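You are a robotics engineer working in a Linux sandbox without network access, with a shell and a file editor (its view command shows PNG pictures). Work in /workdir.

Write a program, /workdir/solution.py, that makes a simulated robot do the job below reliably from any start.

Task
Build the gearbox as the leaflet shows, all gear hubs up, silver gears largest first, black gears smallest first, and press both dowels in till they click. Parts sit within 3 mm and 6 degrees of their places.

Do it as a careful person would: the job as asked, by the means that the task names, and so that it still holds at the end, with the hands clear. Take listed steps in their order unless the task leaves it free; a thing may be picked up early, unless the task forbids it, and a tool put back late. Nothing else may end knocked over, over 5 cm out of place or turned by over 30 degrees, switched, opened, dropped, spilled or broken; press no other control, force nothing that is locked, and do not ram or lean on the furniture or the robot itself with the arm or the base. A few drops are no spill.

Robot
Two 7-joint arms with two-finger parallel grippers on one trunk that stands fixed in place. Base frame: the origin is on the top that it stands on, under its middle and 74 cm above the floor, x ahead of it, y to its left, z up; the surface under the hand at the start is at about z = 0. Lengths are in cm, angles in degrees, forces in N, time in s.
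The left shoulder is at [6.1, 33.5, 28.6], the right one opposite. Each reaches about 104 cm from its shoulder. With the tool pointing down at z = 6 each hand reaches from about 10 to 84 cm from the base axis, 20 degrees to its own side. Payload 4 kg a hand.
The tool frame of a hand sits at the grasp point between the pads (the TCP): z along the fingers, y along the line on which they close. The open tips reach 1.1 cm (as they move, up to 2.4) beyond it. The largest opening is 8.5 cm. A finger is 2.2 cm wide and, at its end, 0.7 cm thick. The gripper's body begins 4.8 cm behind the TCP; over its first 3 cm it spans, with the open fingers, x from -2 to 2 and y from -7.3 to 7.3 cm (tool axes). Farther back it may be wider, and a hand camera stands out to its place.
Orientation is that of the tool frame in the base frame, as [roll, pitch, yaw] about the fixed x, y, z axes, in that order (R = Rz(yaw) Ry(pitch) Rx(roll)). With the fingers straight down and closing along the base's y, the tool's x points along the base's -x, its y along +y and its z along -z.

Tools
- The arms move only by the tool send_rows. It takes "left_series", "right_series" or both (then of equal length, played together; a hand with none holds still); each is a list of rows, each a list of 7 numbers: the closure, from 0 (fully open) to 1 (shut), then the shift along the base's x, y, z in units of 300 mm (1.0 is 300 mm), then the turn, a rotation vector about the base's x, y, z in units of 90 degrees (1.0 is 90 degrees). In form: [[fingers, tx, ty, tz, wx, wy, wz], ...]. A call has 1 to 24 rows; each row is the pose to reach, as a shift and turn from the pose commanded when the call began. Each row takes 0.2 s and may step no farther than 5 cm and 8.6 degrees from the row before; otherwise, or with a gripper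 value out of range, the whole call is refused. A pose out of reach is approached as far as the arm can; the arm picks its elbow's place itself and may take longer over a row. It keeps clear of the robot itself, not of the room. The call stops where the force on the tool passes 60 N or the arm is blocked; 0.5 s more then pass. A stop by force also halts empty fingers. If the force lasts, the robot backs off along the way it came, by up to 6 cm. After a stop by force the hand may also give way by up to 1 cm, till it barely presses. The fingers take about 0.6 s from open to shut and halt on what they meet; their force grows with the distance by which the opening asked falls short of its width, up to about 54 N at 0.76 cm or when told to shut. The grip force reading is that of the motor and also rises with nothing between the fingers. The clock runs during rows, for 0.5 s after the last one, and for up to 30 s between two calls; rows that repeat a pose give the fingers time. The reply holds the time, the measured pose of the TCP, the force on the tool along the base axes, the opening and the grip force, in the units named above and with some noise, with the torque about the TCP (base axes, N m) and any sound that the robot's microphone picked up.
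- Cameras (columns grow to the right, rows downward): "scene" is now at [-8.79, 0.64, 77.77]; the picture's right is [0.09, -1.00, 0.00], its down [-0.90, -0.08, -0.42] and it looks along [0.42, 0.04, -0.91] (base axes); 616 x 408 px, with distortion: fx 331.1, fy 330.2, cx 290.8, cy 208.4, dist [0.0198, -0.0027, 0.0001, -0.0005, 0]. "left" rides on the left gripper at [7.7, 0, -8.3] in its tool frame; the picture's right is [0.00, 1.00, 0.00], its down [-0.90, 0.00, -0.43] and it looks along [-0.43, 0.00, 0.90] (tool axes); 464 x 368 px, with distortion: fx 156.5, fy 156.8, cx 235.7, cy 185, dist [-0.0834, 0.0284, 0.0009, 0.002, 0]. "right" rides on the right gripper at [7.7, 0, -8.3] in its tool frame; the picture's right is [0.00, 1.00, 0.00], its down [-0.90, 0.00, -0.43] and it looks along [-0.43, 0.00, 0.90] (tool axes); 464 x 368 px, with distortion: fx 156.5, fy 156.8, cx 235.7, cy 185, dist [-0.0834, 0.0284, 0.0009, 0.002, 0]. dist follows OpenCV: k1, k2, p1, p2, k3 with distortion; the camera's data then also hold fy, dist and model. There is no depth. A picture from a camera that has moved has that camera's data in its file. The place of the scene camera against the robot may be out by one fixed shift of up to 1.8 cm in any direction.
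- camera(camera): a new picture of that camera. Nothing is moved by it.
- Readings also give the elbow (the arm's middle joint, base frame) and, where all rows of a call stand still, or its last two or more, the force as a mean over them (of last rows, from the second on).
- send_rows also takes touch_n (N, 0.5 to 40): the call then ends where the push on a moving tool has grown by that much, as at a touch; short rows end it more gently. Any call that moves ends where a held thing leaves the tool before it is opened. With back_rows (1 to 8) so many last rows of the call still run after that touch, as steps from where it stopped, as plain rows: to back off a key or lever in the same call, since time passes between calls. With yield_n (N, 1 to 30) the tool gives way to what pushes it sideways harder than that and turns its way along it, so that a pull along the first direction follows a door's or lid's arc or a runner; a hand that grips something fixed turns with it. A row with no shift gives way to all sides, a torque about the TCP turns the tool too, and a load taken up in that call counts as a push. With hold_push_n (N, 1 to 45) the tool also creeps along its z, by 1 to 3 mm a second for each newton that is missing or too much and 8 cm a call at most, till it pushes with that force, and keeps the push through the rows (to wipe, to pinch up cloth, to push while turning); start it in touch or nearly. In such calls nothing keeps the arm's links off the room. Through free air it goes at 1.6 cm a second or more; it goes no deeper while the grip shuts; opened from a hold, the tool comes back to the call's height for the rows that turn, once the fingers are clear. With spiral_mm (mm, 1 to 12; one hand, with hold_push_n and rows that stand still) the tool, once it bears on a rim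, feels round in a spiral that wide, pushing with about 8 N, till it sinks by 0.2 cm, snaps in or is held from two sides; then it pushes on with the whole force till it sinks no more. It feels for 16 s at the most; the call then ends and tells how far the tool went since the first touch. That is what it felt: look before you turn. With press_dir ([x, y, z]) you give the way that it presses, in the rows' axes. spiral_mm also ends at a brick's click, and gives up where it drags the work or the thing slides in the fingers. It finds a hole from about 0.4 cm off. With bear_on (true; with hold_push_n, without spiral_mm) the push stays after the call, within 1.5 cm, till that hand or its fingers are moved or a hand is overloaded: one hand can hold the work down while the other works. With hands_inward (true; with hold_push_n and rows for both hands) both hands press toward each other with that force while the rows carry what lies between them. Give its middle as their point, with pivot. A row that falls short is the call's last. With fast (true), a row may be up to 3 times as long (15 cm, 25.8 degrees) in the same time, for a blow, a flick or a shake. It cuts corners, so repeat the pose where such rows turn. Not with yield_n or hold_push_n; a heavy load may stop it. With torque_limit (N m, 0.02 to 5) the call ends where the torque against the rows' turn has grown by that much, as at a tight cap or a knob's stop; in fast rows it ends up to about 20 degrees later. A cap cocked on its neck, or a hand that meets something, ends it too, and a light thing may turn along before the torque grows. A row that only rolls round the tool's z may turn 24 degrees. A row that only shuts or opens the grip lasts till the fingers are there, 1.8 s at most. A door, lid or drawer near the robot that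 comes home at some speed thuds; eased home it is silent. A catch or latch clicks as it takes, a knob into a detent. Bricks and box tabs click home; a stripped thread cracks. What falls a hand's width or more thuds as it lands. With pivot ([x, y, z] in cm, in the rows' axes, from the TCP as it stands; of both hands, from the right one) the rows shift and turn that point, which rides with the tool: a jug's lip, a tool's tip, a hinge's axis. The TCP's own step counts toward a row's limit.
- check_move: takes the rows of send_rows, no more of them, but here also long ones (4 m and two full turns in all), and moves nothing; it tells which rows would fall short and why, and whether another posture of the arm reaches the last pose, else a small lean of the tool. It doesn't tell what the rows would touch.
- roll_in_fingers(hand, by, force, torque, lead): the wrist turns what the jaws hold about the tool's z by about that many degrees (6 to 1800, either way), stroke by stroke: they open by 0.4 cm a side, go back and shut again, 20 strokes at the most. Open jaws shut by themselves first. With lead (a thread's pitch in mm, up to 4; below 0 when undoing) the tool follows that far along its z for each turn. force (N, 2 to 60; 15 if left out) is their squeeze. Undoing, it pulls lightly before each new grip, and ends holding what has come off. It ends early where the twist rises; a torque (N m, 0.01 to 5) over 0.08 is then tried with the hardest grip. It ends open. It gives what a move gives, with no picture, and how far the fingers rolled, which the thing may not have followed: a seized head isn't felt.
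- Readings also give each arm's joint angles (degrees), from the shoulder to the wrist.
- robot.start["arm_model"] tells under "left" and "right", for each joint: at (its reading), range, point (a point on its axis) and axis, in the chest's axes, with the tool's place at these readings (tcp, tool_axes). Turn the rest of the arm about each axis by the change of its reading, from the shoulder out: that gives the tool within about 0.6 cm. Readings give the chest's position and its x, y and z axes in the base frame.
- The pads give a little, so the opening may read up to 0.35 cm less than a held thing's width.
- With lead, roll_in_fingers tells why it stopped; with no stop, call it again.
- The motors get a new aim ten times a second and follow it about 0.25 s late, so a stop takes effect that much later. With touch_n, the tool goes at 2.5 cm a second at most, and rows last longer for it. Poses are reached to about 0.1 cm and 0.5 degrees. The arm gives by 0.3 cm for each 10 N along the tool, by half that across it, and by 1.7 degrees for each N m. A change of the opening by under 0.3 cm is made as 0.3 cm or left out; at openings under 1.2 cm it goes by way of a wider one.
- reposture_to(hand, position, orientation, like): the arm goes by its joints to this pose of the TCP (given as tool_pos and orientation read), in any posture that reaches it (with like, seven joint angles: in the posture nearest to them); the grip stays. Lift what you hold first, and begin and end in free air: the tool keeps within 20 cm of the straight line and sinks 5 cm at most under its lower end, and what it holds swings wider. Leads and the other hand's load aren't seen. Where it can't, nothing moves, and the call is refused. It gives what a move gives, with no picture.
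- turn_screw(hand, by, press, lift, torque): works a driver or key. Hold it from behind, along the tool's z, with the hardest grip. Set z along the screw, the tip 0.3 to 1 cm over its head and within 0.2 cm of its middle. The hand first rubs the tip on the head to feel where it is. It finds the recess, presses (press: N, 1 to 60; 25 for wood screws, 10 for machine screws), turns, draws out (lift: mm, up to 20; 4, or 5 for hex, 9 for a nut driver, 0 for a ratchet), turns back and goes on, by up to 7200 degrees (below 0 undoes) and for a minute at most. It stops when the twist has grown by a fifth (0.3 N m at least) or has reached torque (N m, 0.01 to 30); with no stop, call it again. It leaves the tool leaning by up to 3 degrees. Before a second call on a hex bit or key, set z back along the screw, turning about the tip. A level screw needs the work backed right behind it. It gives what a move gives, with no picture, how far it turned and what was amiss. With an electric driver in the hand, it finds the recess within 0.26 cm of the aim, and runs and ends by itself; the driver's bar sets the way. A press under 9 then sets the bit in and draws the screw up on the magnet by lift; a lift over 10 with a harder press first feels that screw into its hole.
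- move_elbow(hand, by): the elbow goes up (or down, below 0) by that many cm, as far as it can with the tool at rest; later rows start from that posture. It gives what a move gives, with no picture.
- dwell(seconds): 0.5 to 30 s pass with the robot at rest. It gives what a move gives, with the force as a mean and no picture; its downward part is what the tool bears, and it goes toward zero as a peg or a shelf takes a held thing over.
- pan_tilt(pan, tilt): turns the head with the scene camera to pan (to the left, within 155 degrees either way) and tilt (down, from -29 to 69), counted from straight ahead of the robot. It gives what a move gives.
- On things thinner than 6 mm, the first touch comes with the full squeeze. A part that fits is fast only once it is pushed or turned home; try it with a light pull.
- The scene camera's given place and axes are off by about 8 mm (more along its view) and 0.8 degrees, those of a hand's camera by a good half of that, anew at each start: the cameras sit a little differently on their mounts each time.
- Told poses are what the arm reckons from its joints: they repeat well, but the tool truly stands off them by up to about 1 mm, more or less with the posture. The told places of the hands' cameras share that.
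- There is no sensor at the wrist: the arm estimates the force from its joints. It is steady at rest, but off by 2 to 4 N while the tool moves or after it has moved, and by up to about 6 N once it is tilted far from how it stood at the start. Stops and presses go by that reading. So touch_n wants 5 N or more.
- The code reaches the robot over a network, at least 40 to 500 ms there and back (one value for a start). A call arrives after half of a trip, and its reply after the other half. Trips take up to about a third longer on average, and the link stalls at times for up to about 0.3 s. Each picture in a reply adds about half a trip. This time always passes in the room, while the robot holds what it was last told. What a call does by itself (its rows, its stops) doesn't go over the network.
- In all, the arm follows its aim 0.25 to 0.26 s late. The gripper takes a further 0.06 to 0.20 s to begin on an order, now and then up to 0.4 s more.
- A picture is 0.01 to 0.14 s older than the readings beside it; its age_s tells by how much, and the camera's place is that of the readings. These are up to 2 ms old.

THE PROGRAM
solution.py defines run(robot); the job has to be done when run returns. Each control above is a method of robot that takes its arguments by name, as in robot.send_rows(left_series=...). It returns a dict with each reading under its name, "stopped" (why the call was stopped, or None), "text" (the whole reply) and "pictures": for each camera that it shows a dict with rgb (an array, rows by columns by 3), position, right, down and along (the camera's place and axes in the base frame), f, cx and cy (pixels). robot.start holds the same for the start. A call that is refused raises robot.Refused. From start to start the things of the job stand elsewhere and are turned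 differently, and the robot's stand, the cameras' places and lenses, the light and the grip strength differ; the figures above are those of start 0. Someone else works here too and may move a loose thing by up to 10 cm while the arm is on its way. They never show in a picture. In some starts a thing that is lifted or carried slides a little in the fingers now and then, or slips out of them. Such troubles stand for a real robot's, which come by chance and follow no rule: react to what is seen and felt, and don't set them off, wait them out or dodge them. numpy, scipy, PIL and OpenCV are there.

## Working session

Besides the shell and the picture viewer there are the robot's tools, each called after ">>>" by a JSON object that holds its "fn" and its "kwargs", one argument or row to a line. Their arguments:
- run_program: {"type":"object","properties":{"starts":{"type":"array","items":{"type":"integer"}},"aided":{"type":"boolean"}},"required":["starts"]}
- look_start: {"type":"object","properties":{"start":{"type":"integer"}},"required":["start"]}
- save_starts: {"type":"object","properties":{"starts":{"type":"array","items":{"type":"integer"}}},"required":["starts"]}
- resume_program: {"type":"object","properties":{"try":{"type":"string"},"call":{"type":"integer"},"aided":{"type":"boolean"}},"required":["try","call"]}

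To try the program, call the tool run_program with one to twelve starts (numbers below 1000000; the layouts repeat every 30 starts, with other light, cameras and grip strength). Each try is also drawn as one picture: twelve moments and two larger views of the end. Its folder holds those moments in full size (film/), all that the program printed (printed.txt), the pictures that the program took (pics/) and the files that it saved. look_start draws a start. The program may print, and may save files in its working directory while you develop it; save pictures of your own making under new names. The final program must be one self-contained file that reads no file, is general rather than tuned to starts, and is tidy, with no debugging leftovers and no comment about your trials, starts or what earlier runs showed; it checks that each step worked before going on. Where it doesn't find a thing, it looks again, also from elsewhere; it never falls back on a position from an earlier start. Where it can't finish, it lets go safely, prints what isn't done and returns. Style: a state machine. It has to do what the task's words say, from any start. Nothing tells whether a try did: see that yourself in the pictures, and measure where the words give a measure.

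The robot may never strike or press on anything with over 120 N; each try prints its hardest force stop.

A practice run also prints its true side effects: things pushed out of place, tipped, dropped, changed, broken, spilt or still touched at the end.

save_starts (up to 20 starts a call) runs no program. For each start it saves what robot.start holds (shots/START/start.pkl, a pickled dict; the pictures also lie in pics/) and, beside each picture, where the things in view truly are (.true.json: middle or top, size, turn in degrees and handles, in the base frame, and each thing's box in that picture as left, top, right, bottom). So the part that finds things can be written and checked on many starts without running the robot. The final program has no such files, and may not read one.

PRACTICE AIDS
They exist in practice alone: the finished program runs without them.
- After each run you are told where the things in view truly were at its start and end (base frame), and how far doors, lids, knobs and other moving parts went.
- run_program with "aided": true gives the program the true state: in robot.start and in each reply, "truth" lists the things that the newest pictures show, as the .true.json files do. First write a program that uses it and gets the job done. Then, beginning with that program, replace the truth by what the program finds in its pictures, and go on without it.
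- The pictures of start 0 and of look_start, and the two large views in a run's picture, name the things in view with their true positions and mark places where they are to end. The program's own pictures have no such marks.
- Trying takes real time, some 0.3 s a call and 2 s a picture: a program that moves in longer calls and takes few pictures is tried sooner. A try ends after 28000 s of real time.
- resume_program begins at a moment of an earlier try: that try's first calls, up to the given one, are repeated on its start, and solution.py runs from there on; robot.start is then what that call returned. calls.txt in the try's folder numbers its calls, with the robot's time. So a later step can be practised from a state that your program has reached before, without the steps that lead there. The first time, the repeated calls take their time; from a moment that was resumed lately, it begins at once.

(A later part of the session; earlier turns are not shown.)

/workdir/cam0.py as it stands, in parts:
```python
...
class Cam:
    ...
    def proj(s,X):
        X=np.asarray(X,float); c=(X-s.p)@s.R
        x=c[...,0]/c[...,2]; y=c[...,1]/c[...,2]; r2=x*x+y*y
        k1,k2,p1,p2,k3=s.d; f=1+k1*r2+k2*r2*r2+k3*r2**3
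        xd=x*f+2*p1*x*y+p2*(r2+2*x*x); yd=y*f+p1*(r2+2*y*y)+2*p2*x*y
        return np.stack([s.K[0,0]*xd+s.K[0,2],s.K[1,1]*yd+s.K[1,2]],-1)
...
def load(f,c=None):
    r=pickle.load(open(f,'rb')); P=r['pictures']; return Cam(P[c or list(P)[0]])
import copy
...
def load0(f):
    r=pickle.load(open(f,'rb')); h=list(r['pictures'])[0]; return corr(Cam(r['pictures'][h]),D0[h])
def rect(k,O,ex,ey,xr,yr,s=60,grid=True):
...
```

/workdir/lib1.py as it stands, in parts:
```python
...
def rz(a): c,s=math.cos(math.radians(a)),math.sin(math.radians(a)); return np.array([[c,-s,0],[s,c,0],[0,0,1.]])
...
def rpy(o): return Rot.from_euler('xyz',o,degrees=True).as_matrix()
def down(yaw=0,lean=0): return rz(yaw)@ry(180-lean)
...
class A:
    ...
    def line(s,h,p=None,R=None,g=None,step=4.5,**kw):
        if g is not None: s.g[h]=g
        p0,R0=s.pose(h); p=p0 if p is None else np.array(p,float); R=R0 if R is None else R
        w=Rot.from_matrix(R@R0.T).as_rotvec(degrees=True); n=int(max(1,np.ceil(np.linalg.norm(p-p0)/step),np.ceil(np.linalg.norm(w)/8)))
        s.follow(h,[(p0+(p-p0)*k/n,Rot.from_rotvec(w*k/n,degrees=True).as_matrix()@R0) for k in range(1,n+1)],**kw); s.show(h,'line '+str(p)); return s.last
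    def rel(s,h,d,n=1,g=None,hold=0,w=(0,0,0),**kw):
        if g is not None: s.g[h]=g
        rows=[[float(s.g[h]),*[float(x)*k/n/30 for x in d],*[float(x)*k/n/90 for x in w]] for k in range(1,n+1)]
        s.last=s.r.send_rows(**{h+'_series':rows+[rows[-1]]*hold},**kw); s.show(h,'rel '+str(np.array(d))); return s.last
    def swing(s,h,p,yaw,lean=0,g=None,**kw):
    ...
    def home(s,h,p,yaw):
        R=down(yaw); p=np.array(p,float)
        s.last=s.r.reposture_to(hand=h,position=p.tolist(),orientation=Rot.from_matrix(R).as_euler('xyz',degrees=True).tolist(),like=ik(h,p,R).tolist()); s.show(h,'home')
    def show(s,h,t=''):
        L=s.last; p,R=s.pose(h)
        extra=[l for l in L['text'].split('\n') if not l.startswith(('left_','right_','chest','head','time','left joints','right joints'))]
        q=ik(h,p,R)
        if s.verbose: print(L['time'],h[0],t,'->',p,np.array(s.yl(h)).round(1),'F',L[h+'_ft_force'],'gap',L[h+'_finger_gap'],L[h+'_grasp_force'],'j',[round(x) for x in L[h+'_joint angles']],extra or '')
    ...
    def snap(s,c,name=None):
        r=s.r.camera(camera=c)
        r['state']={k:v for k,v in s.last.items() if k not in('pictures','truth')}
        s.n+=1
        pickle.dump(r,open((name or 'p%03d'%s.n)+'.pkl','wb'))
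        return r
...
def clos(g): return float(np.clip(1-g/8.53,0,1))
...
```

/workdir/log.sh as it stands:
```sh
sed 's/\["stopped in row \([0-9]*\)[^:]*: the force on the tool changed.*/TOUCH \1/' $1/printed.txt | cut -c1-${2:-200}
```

>>> {"fn": "run_program", "kwargs": {
  "starts": [0],
  "aided": true
}}

```text
start 0: the program ran to its end; ended at 96 s after 72 calls; force stops 0; side effects: none; picture: runs/018_start0/film.png
truly, at the start (base frame, cm): black mainshaft middle [39.5, -19.3, 6.7], turned -108.0 degrees; silver layshaft middle [37.9, -24.0, 6.0], turned -108.0 degrees; short kick spindle middle [26.5, -29.1, 3.8], turned 76.0 degrees; largest silver gear middle [32.8, 23.9, 0.8], turned 77.0 degrees; large silver gear middle [45.9, 39.0, 0.8], turned 89.0 degrees; medium silver gear middle [28.7, 32.0, 0.8], turned 136.0 degrees; small silver gear middle [42.2, 47.6, 0.8], turned 39.0 degrees; small black gear middle [18.0, 4.7, 0.8], turned -166.0 degrees; medium black gear middle [7.5, 15.9, 0.8], turned 87.0 degrees; large black gear middle [28.6, 44.3, 0.8], turned 79.0 degrees; kick pinion middle [14.5, -35.1, 0.8], turned -96.0 degrees; kick ratchet middle [51.8, -39.9, 0.5], turned -113.0 degrees; sealed bearing middle [22.3, -1.9, 0.5], turned -7.0 degrees; sealed bearing middle [42.7, 2.6, 0.5], turned -165.0 degrees; hollow dowel middle [23.5, -12.8, 0.6], turned 56.0 degrees; hollow dowel middle [48.4, -25.2, 0.6], turned 124.0 degrees
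truly, at the end (base frame, cm): black mainshaft middle [39.5, -19.3, 6.7], turned -108.0 degrees; silver layshaft middle [37.9, -24.0, 6.0], turned -108.0 degrees; short kick spindle middle [31.9, -7.2, 6.1], turned 78.0 degrees; largest silver gear middle [32.8, 23.9, 0.8], turned 77.0 degrees; large silver gear middle [45.9, 39.0, 0.8], turned 89.0 degrees; medium silver gear middle [28.7, 32.0, 0.8], turned 136.0 degrees; small silver gear middle [42.2, 47.6, 0.8], turned 39.0 degrees; small black gear middle [18.0, 4.7, 0.8], turned -166.0 degrees; medium black gear middle [7.5, 15.9, 0.8], turned 87.0 degrees; large black gear middle [28.6, 44.3, 0.8], turned 79.0 degrees; kick pinion middle [31.9, -7.2, 5.3], turned 6.0 degrees; kick ratchet middle [31.9, -7.2, 6.6], turned -15.0 degrees; sealed bearing middle [22.3, -1.9, 0.5], turned -7.0 degrees; sealed bearing middle [42.7, 2.6, 0.5], turned -165.0 degrees; hollow dowel middle [23.5, -12.8, 0.6], turned 56.0 degrees; hollow dowel middle [48.4, -25.2, 0.6], turned 124.0 degrees
] 
57.5 r line [ 15.15 -35.23  16.68] -> [ 15.18 -35.16  16.68] [168.5  30.1] F [0.0, -0.4, 0.1] gap 3.68 54.0 j [-66, 26, -69, 135, 16, 66, -30] 
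61.1 r swing [31.82 -6.57 17.34] -90 30 -> [31.83 -6.58 17.3 ] [-90.1  30.1] F [-1.2, -1.2, 1.0] gap 3.68 54.2 j [23, 55, -68, 90, 47, 101, -10] 
62.5 r line [31.82 -6.57 13.34] -> [31.8  -6.59 13.36] [-90.   29.9] F [-0.6, -1.6, -1.8] gap 3.68 54.0 j [24, 57, -65, 93, 50, 97, -12] 
67.4 r rel [ 0.   0.  -6.5] -> [31.85 -6.66  7.26] [-90.   29.9] F [-1.2, -2.5, 2.4] gap 3.68 53.3 j [25, 63, -62, 95, 55, 92, -15] ["stopped in row 20 (right hand): the force on the tool changed by as much as was asked; the commanded pose now lies on the row's line, as far along as the tool got"]
   TRUTH kick pinion [([31.9, -7.2, 5.3], 0)]
69.0 r rel [0 0 0] -> [31.74 -6.61  7.22] [-90.   29.9] F [-3.7, -0.4, 0.6] gap 4.63 0.1 j [25, 63, -62, 96, 54, 92, -15] 
   TRUTH kick pinion [([31.9, -7.2, 5.3], 0)]
70.7 r rel [0 0 9] -> [31.84 -6.6  16.25] [-90.   29.9] F [-2.3, -0.3, -0.5] gap 4.68 0.1 j [23, 55, -67, 91, 48, 100, -10] 
   TRUTH kick pinion [([31.9, -7.2, 5.3], 0)]
80.6 r rel [0 0 0] -> [ 51.82 -39.91   2.54] [171.9  -0.1] F [-0.2, -1.3, 0.9] gap 2.76 53.8 j [-38, 54, -49, 102, 53, 50, -44] 
81.7 r line [ 51.8  -39.9    6.53] -> [ 51.78 -39.88   6.53] [171.9   0. ] F [-1.6, -0.3, -0.7] gap 2.76 53.7 j [-40, 51, -53, 100, 50, 55, -42] 
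83.2 r line [ 51.8  -39.9   16.53] -> [ 51.75 -39.89  16.61] [172.  -0.] F [-0.7, 0.7, -1.1] gap 2.76 53.6 j [-44, 44, -60, 94, 41, 67, -35] 
86.8 r swing [31.87 -7.16 17.14] -90 0 -> [31.86 -7.14 17.02] [-90.    0.2] F [0.3, -2.5, 1.1] gap 2.76 53.1 j [-5, 46, -82, 112, 49, 70, -6] 
88.2 r line [31.87 -7.16 13.14] -> [31.9  -7.19 13.15] [-90.1  -0.2] F [-1.6, -0.5, -0.6] gap 2.76 54.0 j [-3, 48, -78, 115, 54, 65, -10] 
92.1 r rel [ 0.   0.  -6.5] -> [31.88 -7.24  8.66] [-90.   -0.2] F [-1.5, -1.4, 1.6] gap 2.76 53.7 j [0, 51, -72, 118, 60, 59, -14] ["stopped in row 16 (right hand): the force on the tool changed by as much as was asked; the commanded pose now lies on the row's line, as far along as the tool got"]
   TRUTH kick ratchet [([31.9, -7.2, 6.6], 0)]
93.7 r rel [0 0 0] -> [31.93 -7.22  8.66] [-90.1  -0.2] F [0.2, -0.7, 0.7] gap 3.84 0.0 j [0, 51, -72, 118, 60, 59, -14] 
   TRUTH kick ratchet [([31.9, -7.2, 6.6], 0)]
95.4 r rel [0 0 9] -> [31.95 -7.22 17.62] [-90.   -0.2] F [-1.7, -2.1, 0.7] gap 3.84 0.1 j [-5, 44, -82, 111, 48, 69, -5] 
   TRUTH kick ratchet [([31.9, -7.2, 6.6], 0)]
```

```bash
cd /workdir; sh log.sh runs/018_start0 150 | grep -v "line \["
```

```text
28.9 r rel [0 0 0] -> [ 26.52 -29.13   7.98] [-90.4   0. ] F [1.0, 0.2, -0.4] gap 1.16 53.5 j [-43, 50, -86, 145, 68, 56, -5] 
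   TRUTH short kick spindle [([31.8, -7.2, 8.5], 0)]
39.0 r rel [ 0  0 -3] -> [31.88 -7.28 10.24] [-89.9   0. ] F [1.1, -2.0, 1.4] gap 1.16 53.8 j [0, 49, -72, 117, 56, 59, -10] TOUCH 12
40.7 r rel [0 0 0] -> [31.88 -7.27 10.24] [-89.8  -0. ] F [-0.4, -4.4, 14.0] gap 1.16 53.5 j [0, 49, -72, 117, 56, 59, -10] 
   TRUTH short kick spindle [([31.9, -7.2, 6.1], 0)]
41.8 r rel [0.  0.  0.4] -> [31.88 -7.27 10.24] [-89.9  -0. ] F [0.6, -2.3, 4.0] gap 1.16 53.8 j [0, 49, -72, 117, 56, 59, -10] 
43.4 r rel [0 0 0] -> [31.87 -7.23 10.14] [-89.9  -0. ] F [0.1, 0.2, 1.3] gap 2.95 0.2 j [0, 49, -71, 117, 56, 59, -10] 
44.8 r rel [0 0 6] -> [31.8  -7.27 16.08] [-89.9   0.1] F [1.0, -0.5, 1.5] gap 2.95 0.1 j [-4, 44, -79, 113, 48, 66, -5] 
   TRUTH short kick spindle [([31.9, -7.3, 6.1], 0)]
55.0 r rel [0 0 0] -> [ 15.11 -35.18   2.74] [168.4  30.2] F [0.8, 0.6, 2.9] gap 3.68 53.8 j [-42, 49, -41, 143, 44, 38, -52] 
61.1 r swing [31.82 -6.57 17.34] -90 30 -> [31.83 -6.58 17.3 ] [-90.1  30.1] F [-1.2, -1.2, 1.0] gap 3.68 54.2 j [23, 55, -68, 90, 47, 101, -10] 
67.4 r rel [ 0.   0.  -6.5] -> [31.85 -6.66  7.26] [-90.   29.9] F [-1.2, -2.5, 2.4] gap 3.68 53.3 j [25, 63, -62, 95, 55, 92, -15] TOUCH 20
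   TRUTH kick pinion [([31.9, -7.2, 5.3], 0)]
69.0 r rel [0 0 0] -> [31.74 -6.61  7.22] [-90.   29.9] F [-3.7, -0.4, 0.6] gap 4.63 0.1 j [25, 63, -62, 96, 54, 92, -15] 
   TRUTH kick pinion [([31.9, -7.2, 5.3], 0)]
70.7 r rel [0 0 9] -> [31.84 -6.6  16.25] [-90.   29.9] F [-2.3, -0.3, -0.5] gap 4.68 0.1 j [23, 55, -67, 91, 48, 100, -10] 
   TRUTH kick pinion [([31.9, -7.2, 5.3], 0)]
80.6 r rel [0 0 0] -> [ 51.82 -39.91   2.54] [171.9  -0.1] F [-0.2, -1.3, 0.9] gap 2.76 53.8 j [-38, 54, -49, 102, 53, 50, -44] 
86.8 r swing [31.87 -7.16 17.14] -90 0 -> [31.86 -7.14 17.02] [-90.    0.2] F [0.3, -2.5, 1.1] gap 2.76 53.1 j [-5, 46, -82, 112, 49, 70, -6] 
92.1 r rel [ 0.   0.  -6.5] -> [31.88 -7.24  8.66] [-90.   -0.2] F [-1.5, -1.4, 1.6] gap 2.76 53.7 j [0, 51, -72, 118, 60, 59, -14] TOUCH 16
   TRUTH kick ratchet [([31.9, -7.2, 6.6], 0)]
93.7 r rel [0 0 0] -> [31.93 -7.22  8.66] [-90.1  -0.2] F [0.2, -0.7, 0.7] gap 3.84 0.0 j [0, 51, -72, 118, 60, 59, -14] 
   TRUTH kick ratchet [([31.9, -7.2, 6.6], 0)]
95.4 r rel [0 0 9] -> [31.95 -7.22 17.62] [-90.   -0.2] F [-1.7, -2.1, 0.7] gap 3.84 0.1 j [-5, 44, -82, 111, 48, 69, -5] 
   TRUTH kick ratchet [([31.9, -7.2, 6.6], 0)]
```

```bash
cd /workdir; cat > s1.py <<'E'
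import cv2,numpy as np,glob,pickle
from cam0 import *
import collections
best=collections.defaultdict(list)
for f in sorted(glob.glob('runs/011*/p*.pkl')+glob.glob('runs/007*/*.pkl')+glob.glob('runs/018*/p*.pkl')):
    r=pickle.load(open(f,'rb')); n=list(r['pictures'])[0]
    if n=='scene' or 'truth' not in r: continue
    k=Cam(r['pictures'][n]); T=r['truth']; T=T['things'] if isinstance(T,dict) else T
    for t in T:
        c=np.array(t['centre']); d=c-k.p
        if c[2]<1 and k.p[2]>13:
            uv=k.proj(c)
            if 100<uv[0]<360 and 40<uv[1]<190: best[t['name'],f.split('/')[1]].append((np.linalg.norm(d),f,c))
names=sorted(set(n for n,_ in best)); rows=[]
for n in names:
    L=sorted([min(v,key=lambda x:x[0]) for (m,_),v in best.items() if m==n],key=lambda x:x[0])[:6]
    row=[]
    for d,f,c in L:
        im=rect(load(f),[c[0],c[1],1],np.array([1.,0,0]),np.array([0,1.,0]),(-3.6,3.6),(-3.6,3.6),16,False)
        cv2.putText(im,'%.0f'%d,(2,12),0,.4,(0,255,255)); row.append(im[:115,:115])
    while len(row)<6: row.append(np.zeros((115,115,3),np.uint8))
    rows.append(np.hstack(row))
if len(rows)%2: rows.append(rows[0]*0)
print(names)
h=len(rows)//2
cv2.imwrite('v/a.png',np.hstack([np.vstack(rows[:h]),np.vstack(rows[h:])]))
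E
python3 s1.py
```

```text
['hollow dowel', 'kick pinion', 'kick ratchet', 'large black gear', 'large silver gear', 'largest silver gear', 'medium black gear', 'medium silver gear', 'sealed bearing', 'short kick spindle', 'small black gear', 'small silver gear']
```

View /workdir/v/a.png

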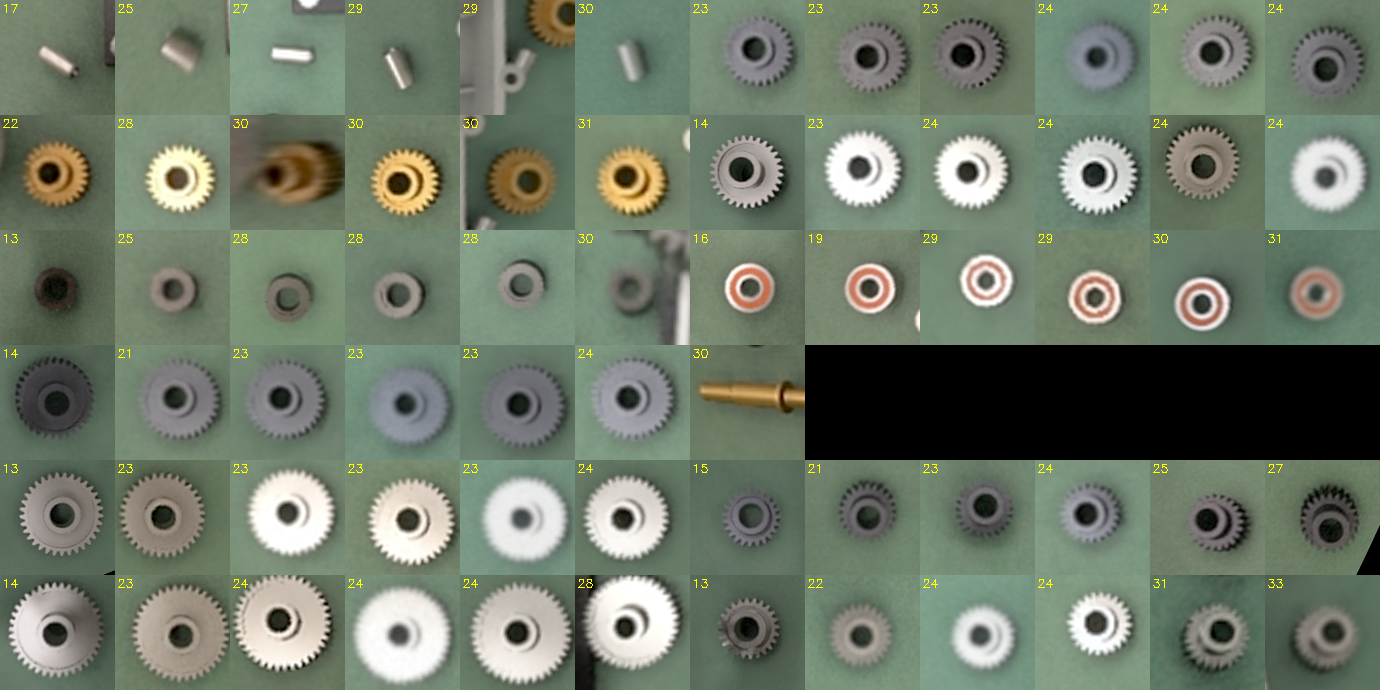

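```bash
cd /workdir; cp lib1.py solution.py; cat >> solution.py <<'E'
def run(robot):
    a=A(robot); a.verbose=False
    a.home('left',(30,60,32),-150); a.home('right',(30,-60,32),150)
    # right hand level, pointing +y, seen from above by the left camera
    a.swing('right',(30,-15,22),-90,0); a.line('right',(30,-15,22),down(-90,-90),hold=2)
    a.swing('left',(30,-15,38),90,0,g=0); a.show('left')
    for tag,roll in (('a',0),('b',90)):
        R=down(-90,-90)@rz(-roll)
        a.line('right',(30,-15,22),R,hold=2); a.show('right')
        for g in (0,3.5,6.5,8.53):
            a.rel('right',(0,0,0),g=clos(g),hold=2)
            a.line('left',(30,-29,40),down(90),hold=1) if 0 else None
            r=a.snap('left',f'{tag}{g}')
    a.snap('scene')
E
sed -i "s/a.swing('left',(30,-15,38),90,0,g=0)/a.swing('left',(30,-13,38),180,0,g=0); a.line('left',(23,-22,38),down(180),hold=2)/" solution.py
```

```text
(no output)
```

>>> {"fn": "run_program", "kwargs": {
  "starts": [0]
}}

```text
start 0: the program ran to its end; ended at 50 s after 26 calls; force stops 0; side effects: none; picture: runs/019_start0/film.png
truly, at the start (base frame, cm): black mainshaft middle [39.5, -19.3, 6.7], turned -108.0 degrees; silver layshaft middle [37.9, -24.0, 6.0], turned -108.0 degrees; short kick spindle middle [26.5, -29.1, 3.8], turned 76.0 degrees; largest silver gear middle [32.8, 23.9, 0.8], turned 77.0 degrees; large silver gear middle [45.9, 39.0, 0.8], turned 89.0 degrees; medium silver gear middle [28.7, 32.0, 0.8], turned 136.0 degrees; small silver gear middle [42.2, 47.6, 0.8], turned 39.0 degrees; small black gear middle [18.0, 4.7, 0.8], turned -166.0 degrees; medium black gear middle [7.5, 15.9, 0.8], turned 87.0 degrees; large black gear middle [28.6, 44.3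, 0.8], turned 79.0 degrees; kick pinion middle [14.5, -35.1, 0.8], turned -96.0 degrees; kick ratchet middle [51.8, -39.9, 0.5], turned -113.0 degrees; sealed bearing middle [22.3, -1.9, 0.5], turned -7.0 degrees; sealed bearing middle [42.7, 2.6, 0.5], turned -165.0 degrees; hollow dowel middle [23.5, -12.8, 0.6], turned 56.0 degrees; hollow dowel middle [48.4, -25.2, 0.6], turned 124.0 degrees
truly, at the end (base frame, cm): black mainshaft middle [39.5, -19.3, 6.7], turned -108.0 degrees; silver layshaft middle [37.9, -24.0, 6.0], turned -108.0 degrees; short kick spindle middle [26.5, -29.1, 3.8], turned 76.0 degrees; largest silver gear middle [32.8, 23.9, 0.8], turned 77.0 degrees; large silver gear middle [45.9, 39.0, 0.8], turned 89.0 degrees; medium silver gear middle [28.7, 32.0, 0.8], turned 136.0 degrees; small silver gear middle [42.2, 47.6, 0.8], turned 39.0 degrees; small black gear middle [18.0, 4.7, 0.8], turned -166.0 degrees; medium black gear middle [7.5, 15.9, 0.8], turned 87.0 degrees; large black gear middle [28.6, 44.3, 0.8], turned 79.0 degrees; kick pinion middle [14.5, -35.1, 0.8], turned -96.0 degrees; kick ratchet middle [51.8, -39.9, 0.5], turned -113.0 degrees; sealed bearing middle [22.3, -1.9, 0.5], turned -7.0 degrees; sealed bearing middle [42.7, 2.6, 0.5], turned -165.0 degrees; hollow dowel middle [23.5, -12.8, 0.6], turned 56.0 degrees; hollow dowel middle [48.4, -25.2, 0.6], turned 124.0 degrees
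```

```bash
cd /workdir; cat > s1.py <<'E'
import cv2,numpy as np,glob,pickle
from cam0 import *
from lib1 import rpy
L=[]
for tag in 'ab':
  for g in (0,3.5,6.5,8.53):
    if tag=='a' and g!=3.5: continue
    f=f'runs/019_start0/{tag}{g}.pkl'; r=pickle.load(open(f,'rb')); k=load0(f); S=r['state']
    p=np.array(S['right_tool_pos']); R=rpy(S['right_orientation'])
    print(p,R.round(2).tolist(),S['right_joint angles'],k.p)
    ex=R[:,1] if abs(R[2,1])<.5 else R[:,0]
    im=rect(k,p,ex,R[:,2],(-10,10),(-24,4),16)
    L.append(im)
cv2.imwrite('v/a.png',np.hstack(L))
E
python3 s1.py
```

```text
[ 30.03 -15.    22.  ] [[0.0, 1.0, -0.0], [0.0, 0.0, 1.0], [1.0, 0.0, -0.0]] [-66.5, 75.7, -53.5, 136.8, -41.6, 39.3, 155.5] [ 30.73 -21.95  46.07]
[ 30.01 -15.02  21.96] [[-1.0, -0.0, -0.0], [-0.0, -0.01, 1.0], [-0.0, 1.0, 0.01]] [-76.9, 109.0, -85.2, 136.5, 32.7, 32.7, 161.1] [ 30.73 -21.95  46.07]
[ 30.01 -15.02  21.96] [[-1.0, -0.0, -0.0], [-0.0, -0.01, 1.0], [-0.0, 1.0, 0.01]] [-77.0, 109.0, -85.2, 136.5, 32.7, 32.7, 161.1] [ 30.73 -21.95  46.07]
[ 30.   -15.02  21.95] [[-1.0, -0.0, -0.0], [-0.0, -0.01, 1.0], [-0.0, 1.0, 0.01]] [-77.0, 109.0, -85.2, 136.5, 32.7, 32.7, 161.1] [ 30.73 -21.95  46.07]
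[ 30.   -15.02  21.95] [[-1.0, -0.0, -0.0], [-0.0, -0.01, 1.0], [-0.0, 1.0, 0.01]] [-77.0, 109.0, -85.1, 136.5, 32.7, 32.7, 161.1] [ 30.73 -21.95  46.07]
```

View /workdir/v/a.png

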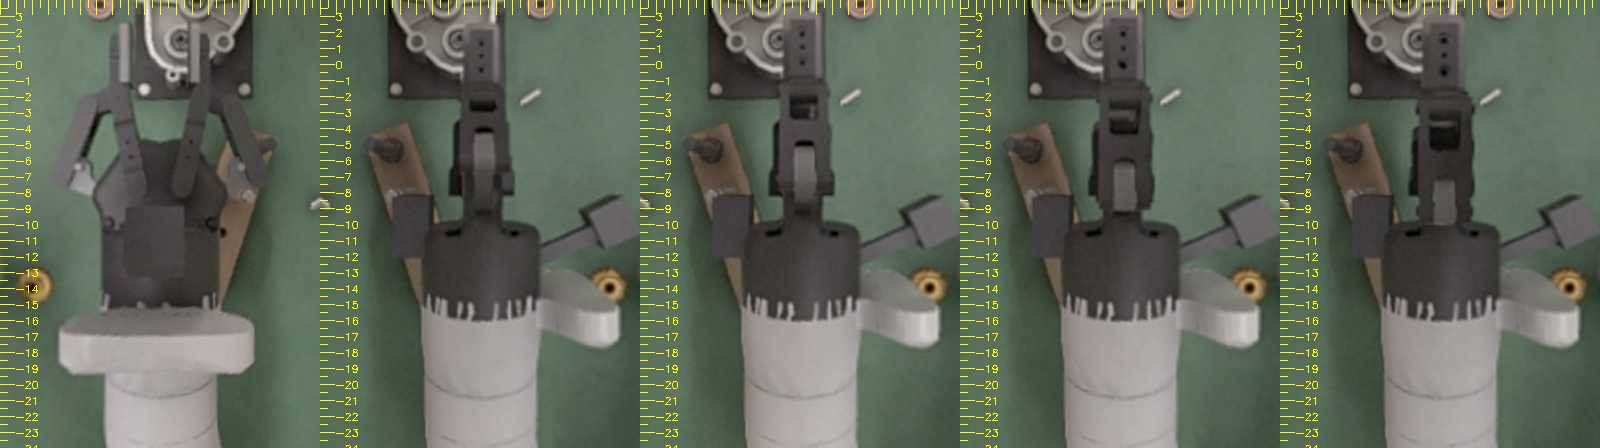

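```bash
cd /workdir; cat t3.py | head -70; cat > s1.py <<'E'
import cv2,numpy as np,glob,pickle
from cam0 import *
fs=sorted(glob.glob('runs/006_start0/c*.pkl'))
ks=[load0(f) for f in fs]
for f,k in zip(fs,ks): print(f[-8:],k.p.round(0),end=';')
out=[]
for z in (4.88,0.55):
    S=[rect(k,[33.494,-2.726,z],np.array([0,1.,0]),np.array([-1.,0,0]),(-13,22),(-9,9),36,False).astype(np.float32) for k in ks]
    im=np.median(S,0).astype(np.uint8)
    for x in range(-12,22,2): cv2.line(im,((x+13)*36,0),((x+13)*36,8),(0,255,255)); cv2.putText(im,str(x),((x+13)*36-5,20),0,.4,(0,255,255))
    for y in range(-8,9,2): cv2.line(im,(0,(y+9)*36),(8,(y+9)*36),(0,255,255)); cv2.putText(im,str(y),(10,(y+9)*36+4),0,.4,(0,255,255))
    out.append(im)
cv2.imwrite('v/a.png',np.vstack(out))
E
python3 s1.py
```

```text
from cam0 import *
from scipy.optimize import least_squares
from scipy.spatial.transform import Rotation as Rot
from scipy.ndimage import map_coordinates
import copy
np.set_printoptions(precision=3,suppress=True,linewidth=200)
def corr(c,d,e=np.zeros(6)):
    k=copy.copy(c); k.p=c.p+c.R@d[:3]+e[:3]; k.R=Rot.from_rotvec(e[3:],degrees=True).as_matrix()@c.R@Rot.from_rotvec(d[3:],degrees=True).as_matrix(); return k
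views=[(0,load(f'runs/006_start0/cl{n}.pkl')) for n in range(15)]+[(1,load(f'runs/006_start0/cr{n}.pkl')) for n in range(10)]
for h,c in views: c.g=(c.rgb.astype(np.float32).mean(2)/255)**2.2
F=dict(kick=[-1.51,-4.46,4.0],lay=[0,0,3.9],main=[-.1,4.2,3.9],crank=[0,12.69,3.4],dA=[-5.29,7.81,5.95],dB=[2.89,-5.19,6],b1=[-5.95,-.21,5],b2=[-2.29,-8.54,5],b3=[6,1.94,5],b4=[5.8,8.28,5],b5=[3,17.22,5],b6=[-4.47,15.67,5])
names=list(F)
rad=[.87,1.28,1.65,2.25,.65,1.05,.31,.7]; pol=[-1,1,-1,1,1,-1,1,-1]
circ=[(i,j) for i,n in enumerate(names) for j in ((0,1) if i<3 else (2,3) if i==3 else (4,5) if i<6 else (6,7))]
th=np.linspace(0,2*np.pi,20,endpoint=False); U=np.c_[np.cos(th),np.sin(th),0*th]
a=np.radians(-1.64); Rc=Rot.from_euler('z',a).as_matrix()
P=np.array(list(F.values()))@Rc.T+[33.47,-2.7,0]
x=np.r_[0.11,0.08,0.03,0.04,0.15,0.47,np.zeros(6),P.ravel(),rad,np.zeros(6*len(views))]
ci=np.array([c[0] for c in circ]); cj=np.array([c[1] for c in circ])
def unpack(x):
    P=x[12:48].reshape(-1,3); r=x[48:56]; E=x[56:].reshape(-1,6)
    X=(P[ci][:,None]+r[cj][:,None,None]*U).reshape(-1,3)
    return [corr(c,x[6*h:6*h+6],E[k]) for k,(h,c) in enumerate(views)],X,E
for it,S in enumerate((4,3,2,1.5,1.5,1.5)):
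    K,X,E=unpack(x); obs=[]
    T=np.tile(np.c_[-U[:,1],U[:,0],U[:,2]],(len(circ),1)); N=np.tile(U,(len(circ),1)); pl=np.repeat(np.array(pol)[cj],len(U))
    for k in K:
        uv=k.proj(X); t=k.proj(X+.01*T)-uv; n=np.c_[t[:,1],-t[:,0]]; n/=np.linalg.norm(n,axis=1)[:,None]; n*=np.sign(((k.proj(X+.01*N)-uv)*n).sum(1))[:,None]
        s=np.arange(-S-1,S+1.01,.25); q=uv[:,None]+s[None,:,None]*n[:,None]
        v=map_coordinates(k.g**(1/2.2),[q[...,1],q[...,0]],order=3,mode='nearest')
        g=(v[:,4:]-v[:,:-4])*pl[:,None]; s2=s[2:-2]
        j=np.clip(g.argmax(1),1,g.shape[1]-2); i=np.arange(len(j)); a_,b_,c_=g[i,j-1],g[i,j],g[i,j+1]
        off=s2[j]+.25*np.clip(.5*(a_-c_)/np.minimum(a_-2*b_+c_,-1e-6),-1,1)
        ok=(b_>.035)&(abs(off)<S)&(uv[:,0]>5)&(uv[:,0]<458)&(uv[:,1]>5)&(uv[:,1]<212)&(((X-k.p)@k.R[:,2])>3)
        obs.append((ok,n[ok],((uv+off[:,None]*n)*n).sum(1)[ok]))
    def res(x):
        K,X,E=unpack(x)
        return np.concatenate([((k.proj(X[ok])*n).sum(1)-d)/.5 for k,(ok,n,d) in zip(K,obs)]+[x[:12]/.4,(E/([.02]*3+[.03]*3 if it>1 else .005)).ravel()*.5])
    sol=least_squares(res,x,loss='soft_l1',max_nfev=8); x=sol.x
    print(it,len(sol.fun),np.median(abs(sol.fun))*.5,x[:12])
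P=x[12:48].reshape(-1,3); print(x[48:56]); 
u=P[3]-P[1]; a=np.arctan2(-u[0],u[1]); print(np.degrees(a),P[1])
Q=(P-P[1]*[1,1,0])@Rot.from_euler('z',a).as_matrix()
for n,q in zip(names,Q): print(n,q)
print(x[56:].reshape(-1,6))
/cl0.pkl [29. -7. 22.];/cl1.pkl [29.  0. 20.];cl10.pkl [37.  3. 20.];cl11.pkl [37. 10. 17.];cl12.pkl [38. -7. 17.];cl13.pkl [38.  0. 20.];cl14.pkl [38.  7. 17.];/cl2.pkl [29.  7. 17.];/cl3.pkl [30. -4. 17.];/cl4.pkl [30.  3. 20.];/cl5.pkl [30. 10. 17.];/cl6.pkl [34. -2. 17.];/cl7.pkl [34.  5. 20.];/cl8.pkl [34. 12. 17.];/cl9.pkl [37. -4. 17.];/cr0.pkl [29. -7. 22.];/cr1.pkl [29. -0. 20.];cr10.pkl [36. -5. 18.];cr11.pkl [36. -4. 18.];cr12.pkl [36. -4. 18.];cr13.pkl [36. -4. 18.];cr14.pkl [36. -3. 18.];/cr2.pkl [29.  7. 17.];/cr3.pkl [ 30. -10.  17.];/cr4.pkl [30. -3. 20.];/cr5.pkl [30.  4. 17.];/cr6.pkl [ 34. -12.  17.];/cr7.pkl [34. -5. 20.];/cr8.pkl [34.  2. 17.];/cr9.pkl [36. -6. 18.];
```

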